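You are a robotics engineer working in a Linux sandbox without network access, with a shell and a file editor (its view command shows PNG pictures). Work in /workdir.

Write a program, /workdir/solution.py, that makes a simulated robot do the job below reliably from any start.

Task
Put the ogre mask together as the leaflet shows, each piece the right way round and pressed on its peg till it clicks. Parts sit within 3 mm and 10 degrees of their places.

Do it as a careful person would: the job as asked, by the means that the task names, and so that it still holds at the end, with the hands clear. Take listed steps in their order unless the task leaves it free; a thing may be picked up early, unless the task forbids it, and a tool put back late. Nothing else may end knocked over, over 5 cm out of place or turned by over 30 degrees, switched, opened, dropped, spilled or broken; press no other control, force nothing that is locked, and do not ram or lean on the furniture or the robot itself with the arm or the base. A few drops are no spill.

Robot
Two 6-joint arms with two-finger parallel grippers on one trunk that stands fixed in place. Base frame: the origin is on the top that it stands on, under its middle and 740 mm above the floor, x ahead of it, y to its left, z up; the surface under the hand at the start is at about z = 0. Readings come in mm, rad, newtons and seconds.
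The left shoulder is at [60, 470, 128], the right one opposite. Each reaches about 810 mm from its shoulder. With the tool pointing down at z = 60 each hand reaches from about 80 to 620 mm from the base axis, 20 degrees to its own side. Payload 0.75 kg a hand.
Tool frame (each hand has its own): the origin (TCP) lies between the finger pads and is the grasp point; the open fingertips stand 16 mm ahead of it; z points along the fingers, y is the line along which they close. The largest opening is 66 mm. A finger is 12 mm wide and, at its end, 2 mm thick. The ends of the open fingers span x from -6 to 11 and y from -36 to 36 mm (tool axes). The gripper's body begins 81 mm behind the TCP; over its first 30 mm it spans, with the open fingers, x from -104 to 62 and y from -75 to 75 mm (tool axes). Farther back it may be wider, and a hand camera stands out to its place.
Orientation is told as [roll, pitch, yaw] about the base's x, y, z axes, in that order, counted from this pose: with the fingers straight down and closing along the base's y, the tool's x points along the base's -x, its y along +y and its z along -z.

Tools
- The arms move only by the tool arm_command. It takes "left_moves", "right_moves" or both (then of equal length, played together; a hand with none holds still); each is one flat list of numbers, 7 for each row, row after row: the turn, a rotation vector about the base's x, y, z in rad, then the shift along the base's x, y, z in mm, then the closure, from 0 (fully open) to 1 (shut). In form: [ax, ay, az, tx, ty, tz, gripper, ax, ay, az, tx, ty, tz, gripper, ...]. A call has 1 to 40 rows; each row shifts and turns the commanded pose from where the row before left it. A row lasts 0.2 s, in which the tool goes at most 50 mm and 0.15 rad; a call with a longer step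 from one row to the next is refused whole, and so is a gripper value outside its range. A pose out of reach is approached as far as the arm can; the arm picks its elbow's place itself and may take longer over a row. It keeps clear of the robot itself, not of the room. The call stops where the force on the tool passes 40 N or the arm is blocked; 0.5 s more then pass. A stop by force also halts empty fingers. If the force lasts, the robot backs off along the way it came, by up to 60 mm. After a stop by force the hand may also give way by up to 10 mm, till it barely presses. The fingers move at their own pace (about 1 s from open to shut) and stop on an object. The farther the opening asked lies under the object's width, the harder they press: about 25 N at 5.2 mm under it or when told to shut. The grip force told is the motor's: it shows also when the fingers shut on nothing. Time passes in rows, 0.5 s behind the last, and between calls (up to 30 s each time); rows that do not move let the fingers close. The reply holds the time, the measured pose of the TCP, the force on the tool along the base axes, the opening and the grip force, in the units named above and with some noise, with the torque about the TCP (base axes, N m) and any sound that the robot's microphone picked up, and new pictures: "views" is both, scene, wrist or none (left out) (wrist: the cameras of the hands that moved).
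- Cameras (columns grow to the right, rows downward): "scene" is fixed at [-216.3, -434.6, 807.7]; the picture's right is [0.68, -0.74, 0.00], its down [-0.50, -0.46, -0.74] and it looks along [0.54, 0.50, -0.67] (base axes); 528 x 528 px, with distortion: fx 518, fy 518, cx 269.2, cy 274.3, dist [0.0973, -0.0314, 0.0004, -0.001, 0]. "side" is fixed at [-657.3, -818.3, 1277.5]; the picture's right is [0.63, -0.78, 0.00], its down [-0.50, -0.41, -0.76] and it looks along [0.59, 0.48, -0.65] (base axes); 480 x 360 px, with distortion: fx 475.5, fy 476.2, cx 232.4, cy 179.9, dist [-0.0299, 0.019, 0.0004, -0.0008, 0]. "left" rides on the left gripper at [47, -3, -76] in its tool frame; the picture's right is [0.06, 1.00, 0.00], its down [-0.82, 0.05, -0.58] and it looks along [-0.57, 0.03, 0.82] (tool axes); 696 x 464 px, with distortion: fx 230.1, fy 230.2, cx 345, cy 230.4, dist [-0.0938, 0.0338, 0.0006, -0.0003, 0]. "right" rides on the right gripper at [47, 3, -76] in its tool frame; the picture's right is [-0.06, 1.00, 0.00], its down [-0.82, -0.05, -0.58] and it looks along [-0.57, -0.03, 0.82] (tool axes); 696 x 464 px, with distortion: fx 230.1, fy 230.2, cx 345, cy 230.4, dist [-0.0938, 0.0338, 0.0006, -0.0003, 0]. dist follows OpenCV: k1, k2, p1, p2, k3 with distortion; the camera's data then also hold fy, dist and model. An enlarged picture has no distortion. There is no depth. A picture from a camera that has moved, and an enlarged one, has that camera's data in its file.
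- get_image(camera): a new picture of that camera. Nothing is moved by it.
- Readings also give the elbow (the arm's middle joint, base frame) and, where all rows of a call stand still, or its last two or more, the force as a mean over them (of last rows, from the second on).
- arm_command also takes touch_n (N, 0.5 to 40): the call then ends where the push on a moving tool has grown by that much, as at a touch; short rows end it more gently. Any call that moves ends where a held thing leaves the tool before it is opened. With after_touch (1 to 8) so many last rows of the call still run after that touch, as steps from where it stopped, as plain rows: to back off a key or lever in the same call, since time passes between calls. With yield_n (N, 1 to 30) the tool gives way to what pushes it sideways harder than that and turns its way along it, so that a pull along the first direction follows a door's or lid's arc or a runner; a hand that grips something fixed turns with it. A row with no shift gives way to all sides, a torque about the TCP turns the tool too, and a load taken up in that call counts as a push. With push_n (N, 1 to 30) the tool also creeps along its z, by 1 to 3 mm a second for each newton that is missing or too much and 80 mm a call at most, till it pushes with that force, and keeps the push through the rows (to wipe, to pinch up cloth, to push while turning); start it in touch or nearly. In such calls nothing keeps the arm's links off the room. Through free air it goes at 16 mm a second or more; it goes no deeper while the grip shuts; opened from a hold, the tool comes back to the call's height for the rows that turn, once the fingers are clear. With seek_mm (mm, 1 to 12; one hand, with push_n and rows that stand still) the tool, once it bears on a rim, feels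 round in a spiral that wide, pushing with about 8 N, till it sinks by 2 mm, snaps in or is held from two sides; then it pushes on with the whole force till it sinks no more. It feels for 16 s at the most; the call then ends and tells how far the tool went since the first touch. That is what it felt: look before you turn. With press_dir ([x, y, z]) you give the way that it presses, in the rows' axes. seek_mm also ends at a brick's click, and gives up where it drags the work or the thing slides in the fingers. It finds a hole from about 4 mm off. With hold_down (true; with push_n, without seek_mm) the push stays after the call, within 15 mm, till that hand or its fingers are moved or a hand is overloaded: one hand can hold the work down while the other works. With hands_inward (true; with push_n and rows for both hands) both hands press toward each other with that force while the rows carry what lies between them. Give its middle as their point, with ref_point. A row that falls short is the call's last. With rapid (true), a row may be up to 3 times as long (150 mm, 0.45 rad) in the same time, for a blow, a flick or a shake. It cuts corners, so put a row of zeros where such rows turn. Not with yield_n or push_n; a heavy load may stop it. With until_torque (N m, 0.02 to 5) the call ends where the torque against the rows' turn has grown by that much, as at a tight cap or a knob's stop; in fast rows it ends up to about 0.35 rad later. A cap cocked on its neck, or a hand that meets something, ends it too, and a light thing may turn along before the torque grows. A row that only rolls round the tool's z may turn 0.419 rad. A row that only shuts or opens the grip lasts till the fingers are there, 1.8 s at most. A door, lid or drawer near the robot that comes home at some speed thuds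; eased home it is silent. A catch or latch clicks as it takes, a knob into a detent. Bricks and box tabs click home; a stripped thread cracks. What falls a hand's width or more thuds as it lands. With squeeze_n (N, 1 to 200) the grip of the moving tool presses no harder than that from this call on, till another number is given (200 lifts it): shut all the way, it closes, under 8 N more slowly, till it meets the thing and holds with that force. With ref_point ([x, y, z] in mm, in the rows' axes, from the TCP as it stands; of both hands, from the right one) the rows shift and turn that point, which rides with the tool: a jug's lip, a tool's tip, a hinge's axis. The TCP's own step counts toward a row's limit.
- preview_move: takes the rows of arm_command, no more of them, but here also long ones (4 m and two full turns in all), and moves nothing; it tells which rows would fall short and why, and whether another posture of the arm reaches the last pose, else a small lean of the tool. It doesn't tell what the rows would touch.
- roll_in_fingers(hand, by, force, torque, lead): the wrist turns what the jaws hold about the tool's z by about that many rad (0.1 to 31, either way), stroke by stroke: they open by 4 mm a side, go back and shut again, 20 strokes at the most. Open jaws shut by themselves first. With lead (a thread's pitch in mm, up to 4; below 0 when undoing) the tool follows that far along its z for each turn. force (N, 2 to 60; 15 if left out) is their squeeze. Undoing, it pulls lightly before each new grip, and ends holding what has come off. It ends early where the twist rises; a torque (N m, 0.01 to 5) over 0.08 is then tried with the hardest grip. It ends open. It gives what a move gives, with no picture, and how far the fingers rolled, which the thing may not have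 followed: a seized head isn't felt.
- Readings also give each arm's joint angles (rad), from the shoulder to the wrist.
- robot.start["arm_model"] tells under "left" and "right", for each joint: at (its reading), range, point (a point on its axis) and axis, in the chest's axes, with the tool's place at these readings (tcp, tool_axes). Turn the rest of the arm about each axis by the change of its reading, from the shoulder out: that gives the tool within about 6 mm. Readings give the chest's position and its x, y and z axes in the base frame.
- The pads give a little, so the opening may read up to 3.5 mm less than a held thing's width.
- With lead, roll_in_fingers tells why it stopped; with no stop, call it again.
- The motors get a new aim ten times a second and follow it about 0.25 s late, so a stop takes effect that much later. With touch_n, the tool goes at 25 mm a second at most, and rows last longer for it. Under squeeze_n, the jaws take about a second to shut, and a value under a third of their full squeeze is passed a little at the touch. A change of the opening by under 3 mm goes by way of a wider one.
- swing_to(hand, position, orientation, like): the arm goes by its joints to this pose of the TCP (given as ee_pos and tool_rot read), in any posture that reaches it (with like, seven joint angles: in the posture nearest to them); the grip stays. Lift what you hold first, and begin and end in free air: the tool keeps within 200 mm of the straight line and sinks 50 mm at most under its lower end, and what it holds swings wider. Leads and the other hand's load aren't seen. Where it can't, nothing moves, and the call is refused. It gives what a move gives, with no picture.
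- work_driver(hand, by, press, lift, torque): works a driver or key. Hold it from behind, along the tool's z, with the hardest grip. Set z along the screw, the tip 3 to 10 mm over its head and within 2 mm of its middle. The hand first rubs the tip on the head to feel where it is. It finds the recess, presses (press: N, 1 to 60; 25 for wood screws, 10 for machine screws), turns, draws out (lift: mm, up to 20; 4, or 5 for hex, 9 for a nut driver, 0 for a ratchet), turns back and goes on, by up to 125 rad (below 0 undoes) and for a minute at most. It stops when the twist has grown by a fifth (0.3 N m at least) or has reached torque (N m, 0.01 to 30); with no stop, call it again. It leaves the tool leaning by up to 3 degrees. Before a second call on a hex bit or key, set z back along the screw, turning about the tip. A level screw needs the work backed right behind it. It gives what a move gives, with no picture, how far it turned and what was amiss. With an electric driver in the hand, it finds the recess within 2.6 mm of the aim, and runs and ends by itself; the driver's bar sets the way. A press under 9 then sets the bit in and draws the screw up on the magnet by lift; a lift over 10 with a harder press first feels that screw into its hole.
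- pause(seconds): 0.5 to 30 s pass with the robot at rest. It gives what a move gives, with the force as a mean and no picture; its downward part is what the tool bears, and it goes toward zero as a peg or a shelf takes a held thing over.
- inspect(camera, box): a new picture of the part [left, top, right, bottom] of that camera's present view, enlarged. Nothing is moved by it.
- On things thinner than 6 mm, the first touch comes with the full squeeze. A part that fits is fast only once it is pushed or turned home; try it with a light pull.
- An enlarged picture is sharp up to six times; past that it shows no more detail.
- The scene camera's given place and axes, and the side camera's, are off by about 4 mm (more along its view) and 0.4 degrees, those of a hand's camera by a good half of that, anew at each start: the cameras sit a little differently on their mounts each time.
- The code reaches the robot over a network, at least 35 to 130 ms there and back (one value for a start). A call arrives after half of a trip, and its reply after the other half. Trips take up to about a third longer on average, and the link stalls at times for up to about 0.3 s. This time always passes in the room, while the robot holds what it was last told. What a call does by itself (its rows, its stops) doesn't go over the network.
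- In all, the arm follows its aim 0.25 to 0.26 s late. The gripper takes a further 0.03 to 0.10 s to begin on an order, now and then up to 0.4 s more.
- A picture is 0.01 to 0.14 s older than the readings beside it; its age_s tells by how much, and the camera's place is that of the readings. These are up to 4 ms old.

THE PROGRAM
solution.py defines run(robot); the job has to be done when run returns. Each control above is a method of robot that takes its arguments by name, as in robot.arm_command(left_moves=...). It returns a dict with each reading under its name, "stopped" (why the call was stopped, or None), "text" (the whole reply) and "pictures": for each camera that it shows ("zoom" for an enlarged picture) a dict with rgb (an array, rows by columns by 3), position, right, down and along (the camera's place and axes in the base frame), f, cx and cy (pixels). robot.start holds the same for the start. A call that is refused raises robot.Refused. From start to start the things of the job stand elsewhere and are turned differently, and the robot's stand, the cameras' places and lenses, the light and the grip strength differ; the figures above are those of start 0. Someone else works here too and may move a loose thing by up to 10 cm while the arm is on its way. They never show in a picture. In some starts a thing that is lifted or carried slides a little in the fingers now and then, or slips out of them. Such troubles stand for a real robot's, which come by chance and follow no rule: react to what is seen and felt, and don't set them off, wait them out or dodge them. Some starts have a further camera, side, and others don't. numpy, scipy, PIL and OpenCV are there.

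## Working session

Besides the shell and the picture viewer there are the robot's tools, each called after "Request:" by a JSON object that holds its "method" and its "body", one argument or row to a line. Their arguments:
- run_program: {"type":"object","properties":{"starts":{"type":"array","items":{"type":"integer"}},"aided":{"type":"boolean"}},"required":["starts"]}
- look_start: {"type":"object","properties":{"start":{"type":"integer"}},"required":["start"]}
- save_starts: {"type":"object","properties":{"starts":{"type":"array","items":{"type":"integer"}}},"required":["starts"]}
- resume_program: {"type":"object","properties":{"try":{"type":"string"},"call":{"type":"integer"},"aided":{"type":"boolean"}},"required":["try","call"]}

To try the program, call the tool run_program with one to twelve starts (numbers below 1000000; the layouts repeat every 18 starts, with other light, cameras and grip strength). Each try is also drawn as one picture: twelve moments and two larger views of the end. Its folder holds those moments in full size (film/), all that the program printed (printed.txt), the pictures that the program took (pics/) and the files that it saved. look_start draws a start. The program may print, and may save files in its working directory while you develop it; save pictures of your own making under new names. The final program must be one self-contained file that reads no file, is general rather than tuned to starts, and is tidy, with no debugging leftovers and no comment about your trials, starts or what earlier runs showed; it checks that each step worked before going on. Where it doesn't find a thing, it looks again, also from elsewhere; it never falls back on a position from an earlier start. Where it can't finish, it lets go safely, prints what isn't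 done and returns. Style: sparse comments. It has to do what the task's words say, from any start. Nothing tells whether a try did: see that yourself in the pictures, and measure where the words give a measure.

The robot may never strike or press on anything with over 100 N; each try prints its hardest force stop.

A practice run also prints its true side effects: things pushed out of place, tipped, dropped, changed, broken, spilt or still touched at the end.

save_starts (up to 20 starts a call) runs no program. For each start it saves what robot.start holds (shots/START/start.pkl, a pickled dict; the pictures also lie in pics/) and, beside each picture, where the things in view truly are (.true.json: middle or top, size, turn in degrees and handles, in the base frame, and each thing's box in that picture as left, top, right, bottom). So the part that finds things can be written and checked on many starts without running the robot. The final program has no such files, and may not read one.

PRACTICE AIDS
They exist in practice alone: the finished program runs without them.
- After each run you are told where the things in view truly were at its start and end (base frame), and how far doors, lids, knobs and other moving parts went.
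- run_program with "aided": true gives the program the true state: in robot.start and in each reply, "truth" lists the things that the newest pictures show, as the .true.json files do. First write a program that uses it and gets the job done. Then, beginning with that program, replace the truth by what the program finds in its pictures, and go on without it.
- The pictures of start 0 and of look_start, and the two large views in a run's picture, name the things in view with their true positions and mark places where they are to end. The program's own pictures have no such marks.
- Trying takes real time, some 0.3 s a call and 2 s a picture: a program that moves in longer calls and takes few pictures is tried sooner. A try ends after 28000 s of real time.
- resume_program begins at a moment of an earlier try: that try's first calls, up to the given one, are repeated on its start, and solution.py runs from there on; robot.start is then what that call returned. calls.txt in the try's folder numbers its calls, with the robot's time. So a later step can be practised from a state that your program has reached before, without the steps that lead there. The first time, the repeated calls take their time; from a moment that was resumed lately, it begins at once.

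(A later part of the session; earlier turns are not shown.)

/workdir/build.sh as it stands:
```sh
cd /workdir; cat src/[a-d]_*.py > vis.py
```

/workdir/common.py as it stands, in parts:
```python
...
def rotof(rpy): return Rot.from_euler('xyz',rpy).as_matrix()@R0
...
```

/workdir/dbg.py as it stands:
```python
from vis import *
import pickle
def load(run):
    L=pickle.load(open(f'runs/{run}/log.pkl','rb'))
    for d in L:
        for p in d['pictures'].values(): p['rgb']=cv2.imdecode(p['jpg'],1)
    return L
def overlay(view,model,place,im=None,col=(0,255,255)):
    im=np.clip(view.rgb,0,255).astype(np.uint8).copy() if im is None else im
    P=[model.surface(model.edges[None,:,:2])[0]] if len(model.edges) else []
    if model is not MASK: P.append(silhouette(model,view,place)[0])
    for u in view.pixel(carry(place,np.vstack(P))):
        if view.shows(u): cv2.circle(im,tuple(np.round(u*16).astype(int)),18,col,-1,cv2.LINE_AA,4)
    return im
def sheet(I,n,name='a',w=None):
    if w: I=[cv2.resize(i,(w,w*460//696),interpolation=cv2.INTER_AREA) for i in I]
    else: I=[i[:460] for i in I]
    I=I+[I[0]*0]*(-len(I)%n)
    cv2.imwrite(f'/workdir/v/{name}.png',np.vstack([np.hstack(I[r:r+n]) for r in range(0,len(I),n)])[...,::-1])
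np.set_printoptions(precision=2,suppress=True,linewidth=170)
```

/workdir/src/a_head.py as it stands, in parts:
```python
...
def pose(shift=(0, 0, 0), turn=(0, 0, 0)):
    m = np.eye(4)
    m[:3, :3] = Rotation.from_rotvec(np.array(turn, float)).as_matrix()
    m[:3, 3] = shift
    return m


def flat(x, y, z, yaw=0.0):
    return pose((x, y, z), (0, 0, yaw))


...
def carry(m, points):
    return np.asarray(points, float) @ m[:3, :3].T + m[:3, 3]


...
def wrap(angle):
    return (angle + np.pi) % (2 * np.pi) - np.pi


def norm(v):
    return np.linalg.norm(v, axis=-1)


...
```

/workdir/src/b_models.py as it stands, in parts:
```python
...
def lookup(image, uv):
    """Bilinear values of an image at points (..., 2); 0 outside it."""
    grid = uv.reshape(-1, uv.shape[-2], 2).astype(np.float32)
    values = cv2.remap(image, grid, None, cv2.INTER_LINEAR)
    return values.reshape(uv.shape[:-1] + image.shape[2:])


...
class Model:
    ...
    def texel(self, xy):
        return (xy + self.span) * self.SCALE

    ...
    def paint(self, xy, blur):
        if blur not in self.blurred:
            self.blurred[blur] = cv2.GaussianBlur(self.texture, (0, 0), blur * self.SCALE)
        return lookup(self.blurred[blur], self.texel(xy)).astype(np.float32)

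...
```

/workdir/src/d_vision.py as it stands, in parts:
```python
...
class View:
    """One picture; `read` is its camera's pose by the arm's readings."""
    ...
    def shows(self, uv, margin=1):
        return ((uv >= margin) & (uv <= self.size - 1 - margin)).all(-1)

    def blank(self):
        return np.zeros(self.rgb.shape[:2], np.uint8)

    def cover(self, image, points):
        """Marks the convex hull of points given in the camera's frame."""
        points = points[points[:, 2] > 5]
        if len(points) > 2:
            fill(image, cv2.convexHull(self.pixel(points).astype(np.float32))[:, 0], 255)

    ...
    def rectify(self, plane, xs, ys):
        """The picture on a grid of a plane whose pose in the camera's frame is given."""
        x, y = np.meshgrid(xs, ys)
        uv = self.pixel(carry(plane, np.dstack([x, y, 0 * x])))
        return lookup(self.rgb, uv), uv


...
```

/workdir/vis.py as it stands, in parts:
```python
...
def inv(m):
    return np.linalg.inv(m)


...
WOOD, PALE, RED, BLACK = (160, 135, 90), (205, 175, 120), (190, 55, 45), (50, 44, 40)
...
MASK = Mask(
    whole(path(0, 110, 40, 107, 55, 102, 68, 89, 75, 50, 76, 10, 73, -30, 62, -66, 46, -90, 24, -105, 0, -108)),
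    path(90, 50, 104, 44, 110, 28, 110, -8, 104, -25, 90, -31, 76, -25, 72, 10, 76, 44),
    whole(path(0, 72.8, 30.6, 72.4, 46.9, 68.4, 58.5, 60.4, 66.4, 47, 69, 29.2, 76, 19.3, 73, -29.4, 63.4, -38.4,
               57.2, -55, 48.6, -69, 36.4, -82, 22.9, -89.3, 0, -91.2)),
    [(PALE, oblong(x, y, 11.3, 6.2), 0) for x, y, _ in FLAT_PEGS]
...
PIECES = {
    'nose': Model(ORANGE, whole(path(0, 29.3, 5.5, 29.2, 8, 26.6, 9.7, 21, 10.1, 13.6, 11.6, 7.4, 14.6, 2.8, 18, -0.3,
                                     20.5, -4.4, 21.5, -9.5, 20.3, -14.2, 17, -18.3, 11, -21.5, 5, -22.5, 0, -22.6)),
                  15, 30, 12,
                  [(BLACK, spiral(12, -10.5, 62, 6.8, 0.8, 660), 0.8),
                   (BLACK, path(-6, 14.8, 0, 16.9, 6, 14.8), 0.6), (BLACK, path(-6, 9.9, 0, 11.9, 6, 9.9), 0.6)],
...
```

View /workdir/v/a.png

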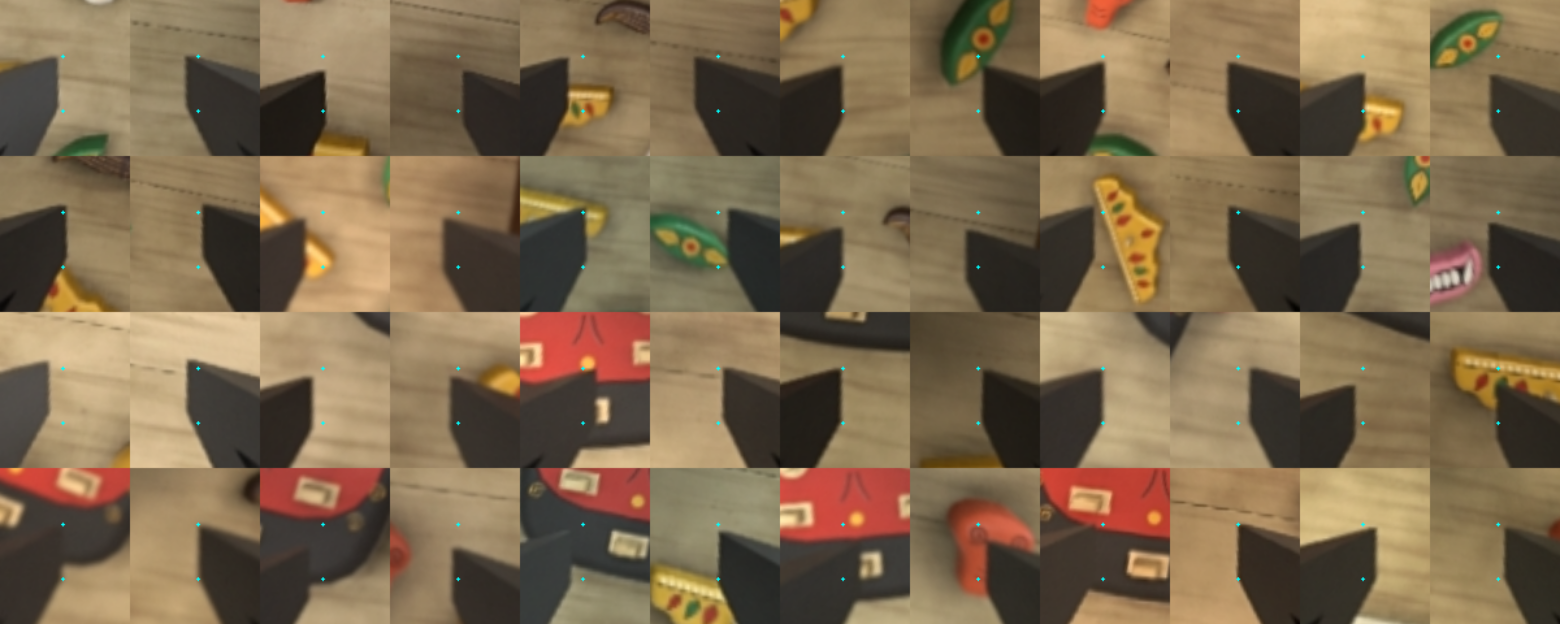

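```bash
cd /workdir
cat >> src/d_vision.py <<'E'
class Plan:
    """A picture laid flat on a level plane, in colours scaled to those of the models.
    `eye` is the camera's pose; `box` is (x0, x1, y0, y1); `cell` is the grid's step."""

    def __init__(self, view, eye, hidden, box, z, cell):
        self.eye, self.z, self.cell = eye, z, cell
        self.corner = np.array([box[0], box[2]], float)
        xs, ys = np.arange(box[0], box[1], cell / 2), np.arange(box[2], box[3], cell / 2)
        rgb, uv = view.rectify(inv(eye) @ flat(-cell / 4, -cell / 4, z), xs, ys)
        size = len(xs) // 2, len(ys) // 2
        shrink = lambda image: cv2.resize(image[:2 * size[1], :2 * size[0]], size, interpolation=cv2.INTER_AREA)
        self.known = shrink((view.shows(uv) & (lookup(hidden, uv) == 0)).astype(np.float32)) > 0.99
        rgb = shrink(rgb) + 1
        ratio = np.log(rgb / wood_colour(view, hidden))
        light = ratio.mean(-1)
        wood = (self.known & (norm(ratio - light[..., None]) < 0.13) & (abs(light) < 0.7)).astype(np.float32)
        spread = lambda image: cv2.GaussianBlur(image, (0, 0), 20 / cell)
        local = np.exp(spread(ratio * wood[..., None]) / (spread(wood) + 0.01)[..., None])
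        self.rgb = (np.exp(ratio) / local * WOOD).astype(np.float32)
        self.wood = wood > 0
        self.excess = np.where(self.known[..., None], tone(self.rgb) - tone(WOOD), 0).astype(np.float32)

    def picture_of(self, model, at, yaw):
        """How a model standing at `at` would differ from the bare table, and its outskirts."""
        n = int((model.radius + 12) / self.cell)
        grid = np.dstack(np.meshgrid(*[np.arange(-n, n + 1.0) * self.cell] * 2))
        lean = (at - self.eye[:2, 3]) / (self.eye[2, 3] - self.z)
        back = flat(0, 0, 0, yaw)[:2, :2]
        image = np.zeros(grid.shape[:2] + (3,), np.float32) + tone(WOOD)
        if model is MASK:
            return tone(MASK.paint(grid @ back, 1.0) + 0.0) - tone(WOOD), norm(grid) < model.radius + 5
        body = np.zeros(grid.shape[:2], bool)
        for z in np.linspace(0, (model.wall + model.top) / 2, 5):
            xy = (grid - lean * (z - self.z)) @ back
            inside = lookup(model.depth, model.texel(xy)) > 0
            image[inside] = tone(0.7 * np.array(model.colour))
            body |= inside
        image[inside] = tone(model.paint(xy, 0.5 * self.cell))[inside]
        outskirts = cv2.distanceTransform(np.uint8(~body), cv2.DIST_L2, 3) * self.cell < 6
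        return cv2.GaussianBlur(image, (0, 0), 0.6) - tone(WOOD), outskirts

    def match(self, model, at, reach, yaws):
        """The best (score, x, y, yaw) near `at`; the score is the share of the picture explained."""
        n = int((model.radius + 12) / self.cell)
        k = int(reach / self.cell)
        centre = np.round((at - self.corner) / self.cell)
        patch = cv2.warpAffine(self.excess, np.c_[np.eye(2), n + k - centre], (2 * (n + k) + 1,) * 2)
        power = (patch ** 2).sum(-1)
        best = (-1.0, *at, 0.0)
        for yaw in yaws:
            image, outskirts = self.picture_of(model, at, yaw)
            image = np.float32(image * outskirts[..., None])
            shared = cv2.matchTemplate(patch, image, cv2.TM_CCORR)
            own = (image ** 2).sum()
            there = cv2.matchTemplate(power, np.float32(outskirts), cv2.TM_CCORR)
            gain = np.clip(shared / own, 0.75, 1.3)
            _, score, _, spot = cv2.minMaxLoc((2 * gain * shared - gain ** 2 * own) / np.maximum(there, 0.3 * own))
            if score > best[0]:
                best = (score, *(self.corner + (centre + spot - k) * self.cell), yaw)
        return best

    def spots(self, model, most):
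        """Places where the model's colour stands out from its surroundings."""
        colour = tone(model.colour) - tone(WOOD)
        near = np.exp(-((self.excess - colour) ** 2).sum(-1) / (0.5 * colour @ colour))
        size = max(5.0, 0.7 * model.depth.max()) / self.cell
        value = cv2.GaussianBlur(near, (0, 0), size) - cv2.GaussianBlur(near, (0, 0), 2.5 * size)
        found = []
        while len(found) < most:
            _, peak, _, spot = cv2.minMaxLoc(value)
            if peak < 0.04:
                break
            found.append(self.corner + np.array(spot) * self.cell)
            cv2.circle(value, spot, int(max(20, 0.6 * model.radius) / self.cell), 0, -1)
        return found


def tone(rgb):
    """Colour on a scale in which shade counts for less than hue."""
    value = np.log(np.asarray(rgb, np.float32) + 25)
    return value - 0.6 * value.mean(-1, keepdims=True)


def wood_colour(view, hidden):
    """The table's colour: the commonest tan in the picture."""
    rgb = view.rgb[::4, ::4][hidden[::4, ::4] == 0] + 1
    warmth, tint = np.log(rgb[:, 0] / rgb[:, 2]), np.log(rgb[:, 1] ** 2 / rgb[:, 0] / rgb[:, 2])
    tan = rgb[(warmth > 0.2) & (warmth < 1) & (tint > 0.07) & (tint < 0.5) & (rgb[:, 1] > 55)]
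    return np.median(tan, 0) if len(tan) > 50 else np.array(WOOD, float)


def turns_of(name):
    """The angle after which a piece looks the same; 0 for a round one."""
    return {'eye': 0, 'jewel': 0, 'ear ornament': np.pi}.get(name, 2 * np.pi)


def find_pieces(plan, name, most=4):
    """The (score, x, y, yaw) of likely pieces of one kind, the best first."""
    model, found = PIECES[name], []
    for spot in plan.spots(model, most):
        _, x, y, yaw = plan.match(model, spot, 0.6 * model.radius + 4, np.arange(0, turns_of(name) or 0.1, np.pi / 12))
        yaws = [yaw + d + flip for d in np.linspace(-0.13, 0.13, 5) for flip in (0, np.pi)] if turns_of(name) else [0]
        found.append(plan.match(model, np.array([x, y]), 10, yaws))
    found.sort(reverse=True)
    return [f for i, f in enumerate(found) if all(np.hypot(f[1] - g[1], f[2] - g[2]) > 22 for g in found[:i])]


def finger_cover(view, grip, width):
    """The pixels that the fingers may hide; `grip` is the grip's pose in the camera's frame."""
    hidden = view.blank()
    for side in (1, -1):
        for section in ([(-5.5, 5.5, 0, 2.2), (-9, 9, 50, 36)], [(-12, 30, 42, 90), (-12, 30, 72, 90)]):
            corners = [(x, side * (width / 2 + y), z) for x0, x1, z, thick in section
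                       for x in (x0, x1) for y in (-0.3, thick)]
            view.cover(hidden, carry(grip, corners))
    return hidden


E
sh build.sh; cat > t4.py <<'E'
from dbg import *
from common import rotof
import json,glob,time
NM={'carved nose':'nose','round eye':'eye','gilt diadem':'diadem','fanged mouth':'mouth','brow jewel':'jewel'}
I=[];F=[]
for i in range(18):
    d=pickle.load(open(f'shots/{i}/start.pkl','rb')); h='left'; v=View(d['pictures'][h]); T=np.eye(4); T[:3,:3]=rotof(d[h+'_tool_rot']); T[:3,3]=d[h+'_ee_pos']
    G=inv(v.read)@T@pose((2.4,0,16),(0,np.pi,0)); hid=finger_cover(v,G,66)
    tr={(NM.get(t['name'],t['name']),*t['centre'][:2],t.get('yaw')) for f in glob.glob(f'shots/{i}/pics/*.true.json') for t in json.load(open(f))['things']}
    t0=time.time(); pl=Plan(v,v.read,hid,(0,720,-80,450),12,2.0); s=f'{i}: '
    for n in PIECES:
        for f in find_pieces(pl,n):
            t=min([t for t in tr if t[0]==n],key=lambda t:np.hypot(t[1]-f[1],t[2]-f[2])); e=np.hypot(t[1]-f[1],t[2]-f[2])
            if e<50: s+=f'{n[:4]} {f[0]:.2f} {e:.0f}mm '+(f'{np.degrees(wrap((f[3]-np.radians(t[3]))*2*np.pi/turns_of(n))*turns_of(n)/2/np.pi):.0f}d' if turns_of(n) else '')+'| '
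            elif f[0]>.35: s+=f'FALSE {n[:4]} {f[0]:.2f} {f[1]:.0f},{f[2]:.0f}| '
    print(s,round(time.time()-t0,1))
    I.append(np.clip(pl.rgb*(0.4+0.6*pl.known[...,None]),0,255).astype(np.uint8)[::-1].transpose(1,0,2)[::-1][:, :])
cv2.imwrite('v/a.png',np.vstack([np.hstack(I[r:r+6]) for r in range(0,18,6)])[...,::-1])
E
python3 t4.py
```

```text
0: FALSE nose 0.64 300,-54| FALSE nose 0.64 334,-56| eye 0.66 30mm | eye 0.41 33mm | FALSE eyeb 0.54 478,-54| FALSE eyeb 0.38 250,-84| mout 0.62 28mm -2d| mous 0.89 33mm 0d| ear  0.86 29mm 1d| ear  0.79 29mm -0d| jewe 0.91 32mm |  11.8
1: nose 0.76 8mm 0d| FALSE nose 0.60 310,-58| FALSE nose 0.56 280,-56| nose 0.49 35mm -37d| diad 0.53 12mm 154d| FALSE eyeb 0.70 380,-58| FALSE eyeb 0.59 240,-36| mout 0.73 10mm -1d| FALSE mous 0.48 344,-50| FALSE mous 0.47 280,-40| ear  0.85 12mm -2d| ear  0.67 10mm 0d| jewe 0.89 13mm |  11.3
2: nose 0.86 21mm -2d| FALSE nose 0.65 254,-58| eye 0.47 19mm | FALSE eyeb 0.75 228,-28| FALSE eyeb 0.66 352,-18| FALSE eyeb 0.65 458,424| FALSE eyeb 0.52 486,432| FALSE mous 0.47 478,-34| FALSE mous 0.45 262,-24| FALSE mous 0.36 488,440| ear  0.84 22mm 0d| jewe 0.90 14mm |  10.0
3: nose 0.58 25mm -110d| diad 0.81 7mm 10d| FALSE eyeb 0.40 512,212| FALSE eyeb 0.39 422,358| mout 0.02 21mm 13d| mous 0.82 25mm 8d| ear  0.85 34mm 9d| ear  0.83 41mm 10d|  11.5
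4: nose 0.89 6mm 1d| FALSE nose 0.64 250,-44| FALSE nose 0.64 270,-34| FALSE eye 0.36 646,28| diad 0.78 24mm -2d| FALSE eyeb 0.70 216,-12| FALSE eyeb 0.67 256,4| FALSE eyeb 0.61 388,-32| FALSE eyeb 0.37 520,440| FALSE mous 0.51 258,-2| FALSE mous 0.46 378,-38| ear  0.81 5mm -4d| ear  0.76 9mm -4d| jewe 0.91 4mm |  11.5
5: nose 0.83 8mm 3d| FALSE nose 0.58 280,-60| FALSE nose 0.54 326,-30| FALSE nose 0.37 260,-70| diad -0.98 41mm -106d| eyeb 0.89 19mm 2d| eyeb 0.84 16mm -3d| FALSE eyeb 0.72 594,436| FALSE eyeb 0.69 238,-40| FALSE mous 0.50 236,-44| FALSE mous 0.40 346,-72| ear  0.84 16mm -0d| jewe 0.86 18mm |  11.4
6: nose 0.86 31mm -1d| FALSE nose 0.60 264,-50| diad -0.06 20mm 124d| diad -0.07 19mm 0d| eyeb 0.88 25mm 1d| FALSE eyeb 0.74 198,-64| FALSE eyeb 0.71 416,-58| FALSE eyeb 0.69 146,430| mout 0.64 18mm -2d| FALSE mous 0.55 228,-68| FALSE mous 0.41 408,-28| ear  0.86 18mm -3d| jewe 0.90 16mm |  11.3
7: nose 0.87 7mm 6d| FALSE nose 0.57 262,-50| FALSE nose 0.54 286,-52| eye 0.60 3mm | eyeb 0.89 7mm -1d| FALSE eyeb 0.41 488,-52| FALSE eyeb 0.38 226,-82| mout -1.00 23mm 9d| mous 0.51 4mm 2d| FALSE mous 0.36 268,-78| ear  0.71 9mm 2d| ear  0.69 6mm 2d|  11.6
8: FALSE nose 0.63 260,-38| FALSE nose 0.63 300,12| FALSE nose 0.59 342,-60| eyeb 0.86 43mm 4d| eyeb 0.69 37mm 127d| FALSE eyeb 0.67 372,2| mous 0.66 43mm 0d| FALSE mous 0.39 264,0| FALSE ear  0.83 520,196| ear  0.62 42mm -0d| jewe 0.90 38mm |  11.7
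9: nose 0.89 23mm 5d| FALSE nose 0.49 270,-58| eye 0.64 14mm | FALSE eyeb 0.66 314,-38| eyeb 0.55 13mm -50d| FALSE eyeb 0.48 204,-64| mout 0.59 25mm -5d| mous 0.88 15mm -5d| FALSE mous 0.47 248,-50| ear  0.83 12mm -3d| ear  0.78 6mm -2d| jewe 0.90 16mm |  11.6
10: FALSE nose 0.65 236,-46| FALSE nose 0.60 280,8| FALSE nose 0.56 320,-56| eye 0.64 9mm | eye 0.55 12mm | diad 0.79 4mm 1d| FALSE eyeb 0.72 466,8| FALSE eyeb 0.70 230,-2| FALSE eyeb 0.65 356,-2| FALSE mous 0.59 476,-28| FALSE mous 0.47 244,-2| ear  0.78 10mm 1d| ear  0.72 14mm 2d| jewe 0.88 12mm |  11.0
11: FALSE nose 0.56 268,-52| nose -0.39 11mm 154d| eye 0.72 3mm | diad 0.81 16mm 2d| eyeb 0.80 8mm 1d| FALSE eyeb 0.63 316,-74| FALSE eyeb 0.40 546,440| mout 0.71 4mm 3d| FALSE mous 0.53 320,-74| ear  0.85 5mm 1d| ear  0.75 2mm 0d| jewe 0.93 7mm |  11.4
12: nose 0.84 22mm 4d| FALSE nose 0.62 298,-58| eye 0.60 12mm | diad 0.74 17mm 5d| eyeb 0.91 22mm 3d| FALSE eyeb 0.74 244,-68| eyeb 0.25 44mm -73d| FALSE mous 0.39 276,-58| mous -0.27 28mm -28d| ear  0.83 13mm 3d| ear  0.81 22mm 5d| jewe 0.91 10mm |  9.9
13: nose 0.90 4mm 5d| FALSE nose 0.57 260,-52| eye 0.41 15mm | diad -0.13 17mm 1d| FALSE eyeb 0.77 576,394| mous 0.68 5mm 1d| FALSE mous 0.54 552,378| FALSE mous 0.36 270,-76| ear  0.80 14mm 1d| ear  0.80 15mm -1d| jewe 0.88 13mm |  11.3
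14: nose 0.86 20mm 9d| eye 0.49 13mm | FALSE eye 0.36 502,-62| diad 0.65 17mm -0d| FALSE eyeb 0.41 562,54| mous 0.74 10mm -1d| FALSE mous 0.38 650,446| ear  0.15 10mm -2d| ear  -0.79 26mm 79d|  10.4
15: nose 0.88 6mm 2d| FALSE nose 0.69 258,-48| FALSE nose 0.64 300,-12| eye 0.58 9mm | diad 0.78 19mm -1d| FALSE eyeb 0.74 248,-2| FALSE eyeb 0.67 372,-58| mout 0.58 12mm 0d| mous 0.76 9mm -0d| FALSE mous 0.40 348,-48| FALSE mous 0.39 276,-12| ear  0.83 10mm 2d| ear  0.71 9mm 0d| jewe 0.91 9mm |  11.4
16: nose 0.84 2mm -2d| FALSE nose 0.58 262,-50| eye 0.56 22mm | diad 0.79 9mm -6d| eyeb 0.81 22mm -24d| FALSE eyeb 0.61 318,-50| FALSE eyeb 0.43 578,440| mout 0.73 26mm -4d| FALSE mous 0.67 626,440| FALSE mous 0.54 324,-54| ear  0.85 28mm -3d| ear  0.13 18mm -7d| jewe 0.87 35mm |  11.4
17: nose 0.86 17mm 1d| FALSE nose 0.65 314,-58| eye 0.72 20mm | diad 0.63 18mm 4d| eyeb 0.92 21mm 1d| FALSE eyeb 0.79 226,-60| FALSE eyeb 0.73 252,-50| mous 0.85 25mm 3d| FALSE mous 0.49 252,-56| ear  0.70 16mm 0d| ear  0.64 15mm 0d| jewe 0.93 18mm |  11.5
```

View /workdir/v/a.png

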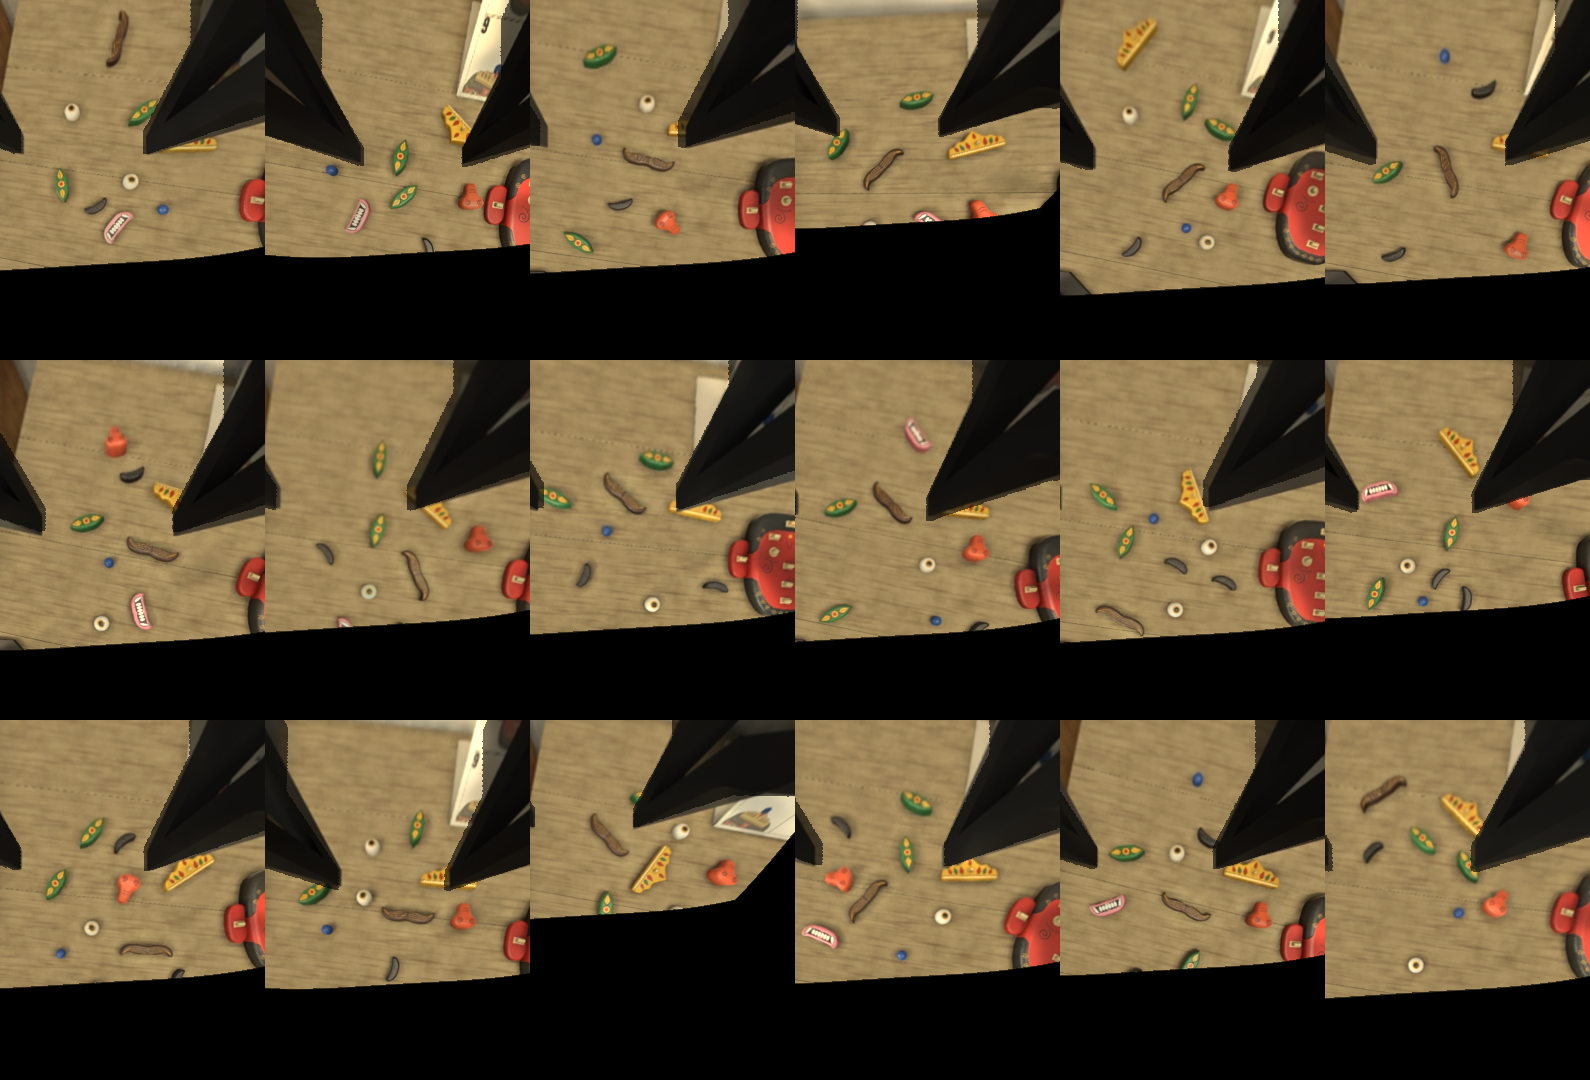

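```bash
cd /workdir && ls && wc -l src/* *.py && cat src/a_head.py src/b_models.py
```

```text
build.sh
common.py
dbg.py
e1.py
e2.py
half.npy
lst.py
pics
poses0.pkl
poses1.pkl
poses2.pkl
poses3.pkl
runs
s1.py
s2.py
s3.py
s4.py
s5.py
s6.py
s7.py
s8.py
seg.pkl
sfm.py
shots
solution.py
src
start0
t1.py
t2.py
t3.py
t4.py
v
vis.py
   54 src/a_head.py
  146 src/b_models.py
   44 src/c_parts.py
  264 src/d_vision.py
   32 common.py
   20 dbg.py
   21 e1.py
   23 e2.py
   15 lst.py
   29 s1.py
   40 s2.py
   29 s3.py
   34 s4.py
   18 s5.py
   38 s6.py
   21 s7.py
   33 s8.py
   22 sfm.py
   55 solution.py
   23 t1.py
   18 t2.py
   15 t3.py
   18 t4.py
  508 vis.py
 1520 total
"""Puts the ogre mask together in the leaflet's order.

The arm's readings are off by some millimetres and degrees, so every grasp and every
fit is steered by the hand cameras: drawn models of the mask and of each piece are
fitted to the pictures. Lengths are in mm; poses are 4 x 4 matrices.
"""
import cv2
import numpy as np
from scipy.spatial.transform import Rotation


def pose(shift=(0, 0, 0), turn=(0, 0, 0)):
    m = np.eye(4)
    m[:3, :3] = Rotation.from_rotvec(np.array(turn, float)).as_matrix()
    m[:3, 3] = shift
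    return m


def flat(x, y, z, yaw=0.0):
    return pose((x, y, z), (0, 0, yaw))


def inv(m):
    return np.linalg.inv(m)


def carry(m, points):
    return np.asarray(points, float) @ m[:3, :3].T + m[:3, 3]


def turn_of(m):
    return Rotation.from_matrix(m[:3, :3]).as_rotvec()


def yaw_of(m):
    return np.arctan2(m[1, 0] - m[0, 1], m[0, 0] + m[1, 1])


def tilt_of(m):
    return np.arccos(np.clip(m[2, 2], -1, 1))


def wrap(angle):
    return (angle + np.pi) % (2 * np.pi) - np.pi


def norm(v):
    return np.linalg.norm(v, axis=-1)


def unit(v):
    return v / np.maximum(norm(v), 1e-9)[..., None]


# ---------------------------------------------------------------- models

WOOD, PALE, RED, BLACK = (160, 135, 90), (205, 175, 120), (190, 55, 45), (50, 44, 40)
GOLD, WHITE, GREEN, BLUE = (205, 150, 45), (225, 215, 190), (55, 100, 48), (42, 68, 130)
ORANGE, PINK, BROWN = (225, 90, 48), (235, 135, 140), (70, 46, 34)


def path(*numbers):
    return np.array(numbers, float).reshape(-1, 2)


def whole(half):
    """The closed outline of which this is the right half, from the top down."""
    return np.vstack([half, half[-2:0:-1] * (-1, 1)])


def oval(x, y, a, b=None, n=32):
    t = (np.arange(n) + 0.5) * 2 * np.pi / n
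    return np.c_[x + a * np.sin(t), y + (b or a) * np.cos(t)]


def oblong(x, y, a, b):
    return path(a, b, a, -b, -a, -b, -a, b) + (x, y)


def spiral(x, y, start, outer, inner, sweep):
    t = np.linspace(0, 1, 60)
    angle, radius = np.radians(start + sweep * t), outer + (inner - outer) * t
    return np.c_[x + radius * np.cos(angle), y + radius * np.sin(angle)]


def leaf(x0, y0, x1, y1, width):
    along = np.array([x1 - x0, y1 - y0])
    half = whole(path(0, 1, 0.72, 0.64, 1, 0.44, 0.93, 0.27, 0, 0))
    return (x0, y0) + half[:, 1:] * along + half[:, :1] * width * unit(along[::-1] * (1, -1))


def resample(line, step, closed):
    """Points at even steps along a line, with their left-hand normals."""
    line = np.vstack([line, line[:1]]) if closed else line
    run = np.r_[0, np.cumsum(norm(np.diff(line, axis=0)))]
    count = max(2, int(round(run[-1] / step)))
    at = lambda s: np.c_[np.interp(s, run, line[:, 0]), np.interp(s, run, line[:, 1])]
    s = (np.arange(count) + 0.5) * run[-1] / count
    return at(s), unit(at(s + 0.2) - at(s - 0.2))[:, ::-1] * (-1, 1)


def lookup(image, uv):
    """Bilinear values of an image at points (..., 2); 0 outside it."""
    grid = uv.reshape(-1, uv.shape[-2], 2).astype(np.float32)
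    values = cv2.remap(image, grid, None, cv2.INTER_LINEAR)
    return values.reshape(uv.shape[:-1] + image.shape[2:])


def fill(image, uv, colour, line=cv2.LINE_8):
    cv2.fillPoly(image, [np.round(np.clip(uv, -1e5, 1e5) * 16).astype(np.int32)], colour, line, 4)


class Model:
    """An upright body with a rounded, painted top. Marks are (colour, line, width),
    filled where the width is 0, and are painted on both sides of the y axis."""
    SCALE = 8

    def __init__(self, colour, outline, wall, top, rounding, marks=(), ridge=None):
        self.colour, self.outline, self.marks = colour, outline, marks
        self.wall, self.top, self.rounding, self.ridge = wall, top, rounding, ridge
        self.radius = norm(outline).max()
        self.rim, self.outward = resample(outline, 1.2, True)
        self.span = int(self.radius) + 10
        size = 2 * self.span * self.SCALE + 1
        inside = np.zeros((size, size), np.uint8)
        fill(inside, self.texel(outline), 1)
        self.depth = np.maximum(cv2.distanceTransform(inside, cv2.DIST_L2, 5) - 1, 0) / self.SCALE
        texture = np.full((size, size, 3), colour, np.uint8)
        edges = []
        for paint, line, width in marks:
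            for side in (1, -1) if abs(line[:, 0].min() + line[:, 0].max()) > 0.1 else (1,):
                uv = self.texel(line * (side, 1))
                if width:
                    cv2.polylines(texture, [np.round(uv * 16).astype(np.int32)], False, paint,
                                  max(1, round(width * self.SCALE) - 1), cv2.LINE_AA, 4)
                else:
                    fill(texture, uv, paint)
                edges.append(np.hstack(resample(line * (side, 1), 1.5, not width)))
        self.edges = np.vstack(edges) if edges else np.zeros((0, 4))
        self.texture = texture
        self.blurred = {}

    def texel(self, xy):
        return (xy + self.span) * self.SCALE

    def height(self, xy):
        top = self.top if self.ridge is None else np.interp(xy[..., 1], *self.ridge.T)
        inset = np.minimum(lookup(self.depth, self.texel(xy)) / self.rounding, 1)
        return self.wall + (top - self.wall) * np.sqrt(1 - (1 - inset) ** 2)

    def surface(self, xy):
        return np.concatenate([xy, self.height(xy)[..., None]], -1)

    def paint(self, xy, blur):
        if blur not in self.blurred:
            self.blurred[blur] = cv2.GaussianBlur(self.texture, (0, 0), blur * self.SCALE)
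        return lookup(self.blurred[blur], self.texel(xy)).astype(np.float32)

    def rings(self):
        """The body as level rings of points, from its foot up."""
        insets = self.rounding * np.array([0, 0.03, 0.08, 0.15, 0.25, 0.4, 0.6, 0.85])
        xy = self.rim - insets[:, None, None] * self.outward
        stray = lookup(self.depth, self.texel(xy)) < 0.4 * insets[:, None] - 0.1
        upper = self.surface(np.where(stray[..., None], self.rim, xy))
        return np.concatenate([[np.c_[self.rim, np.zeros(len(self.rim))]], upper])


class Mask(Model):
    """The blank. Its origin is the foot of the nose's peg; y runs to the forehead."""

    def __init__(self, outline, ear, skin, marks):
        grounds = [(RED, ear, 0), (BLACK, outline, 0)]
        super().__init__(WOOD, outline, 0, 0, 1, grounds + [(RED, skin, 0)] + marks)
        rounded = lookup(self.depth, self.texel(self.edges[None, :, :2]))[0] < 5
        on_ear = (abs(self.edges[:, 0]) > 78) & (abs(self.edges[:, 0]) < 103) & (abs(self.edges[:, 1] - 8) < 8)
        self.edges = self.edges[~rounded | on_ear]

    def height(self, xy):
        return np.where(abs(xy[..., 0]) > 76, EAR_LEVEL, 0.0)


FACE_Z, EAR_LEVEL, PEG_HEIGHT = 30.0, -15.7, 8.0
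FLAT_PEGS = [(0, 0, 0), (0, 88.55, 0), (0, -38.3, 0), (0, -72.7, 0), (36.35, 57.4, 0), (90.5, 8, EAR_LEVEL)]
EYE_PEG = (34.45, 26.2, 0)
JEWEL_PEG = (0, 4.2, 15)

MASK = Mask(
    whole(path(0, 110, 40, 107, 55, 102, 68, 89, 75, 50, 76, 10, 73, -30, 62, -66, 46, -90, 24, -105, 0, -108)),
    path(90, 50, 104, 44, 110, 28, 110, -8, 104, -25, 90, -31, 76, -25, 72, 10, 76, 44),
    whole(path(0, 72.8, 30.6, 72.4, 46.9, 68.4, 58.5, 60.4, 66.4, 47, 69, 29.2, 76, 19.3, 73, -29.4, 63.4, -38.4,
               57.2, -55, 48.6, -69, 36.4, -82, 22.9, -89.3, 0, -91.2)),
    [(PALE, oblong(x, y, 11.3, 6.2), 0) for x, y, _ in FLAT_PEGS]
    + [(PALE, oval(*EYE_PEG[:2], 10.1), 0), (GOLD, oval(0, 62.55, 3.6), 0),
       (BLACK, spiral(46.35, -8.2, 114, 12.57, 1.54, 601), 0.9),
       (BLACK, path(8, 52.3, 4.5, 46, 3.2, 41.7, 2.1, 36.4), 0.9),
       (BLACK, path(22.8, 7.8, 28.1, 6, 33.8, 5.3, 40, 6.6, 52.4, 12), 0.9)]
    + [(PALE, spiral(x, y, a, 4.6, 0.5, 610), 0.7) for x, y, a in [
        (60.4, 68.4, -156), (67.45, 50.3, -123), (57.3, -63.2, 17), (47.2, -77.5, 170), (36.3, -88.6, -101),
        (22.1, -96.75, 180), (8, -98.7, 101)]])
```

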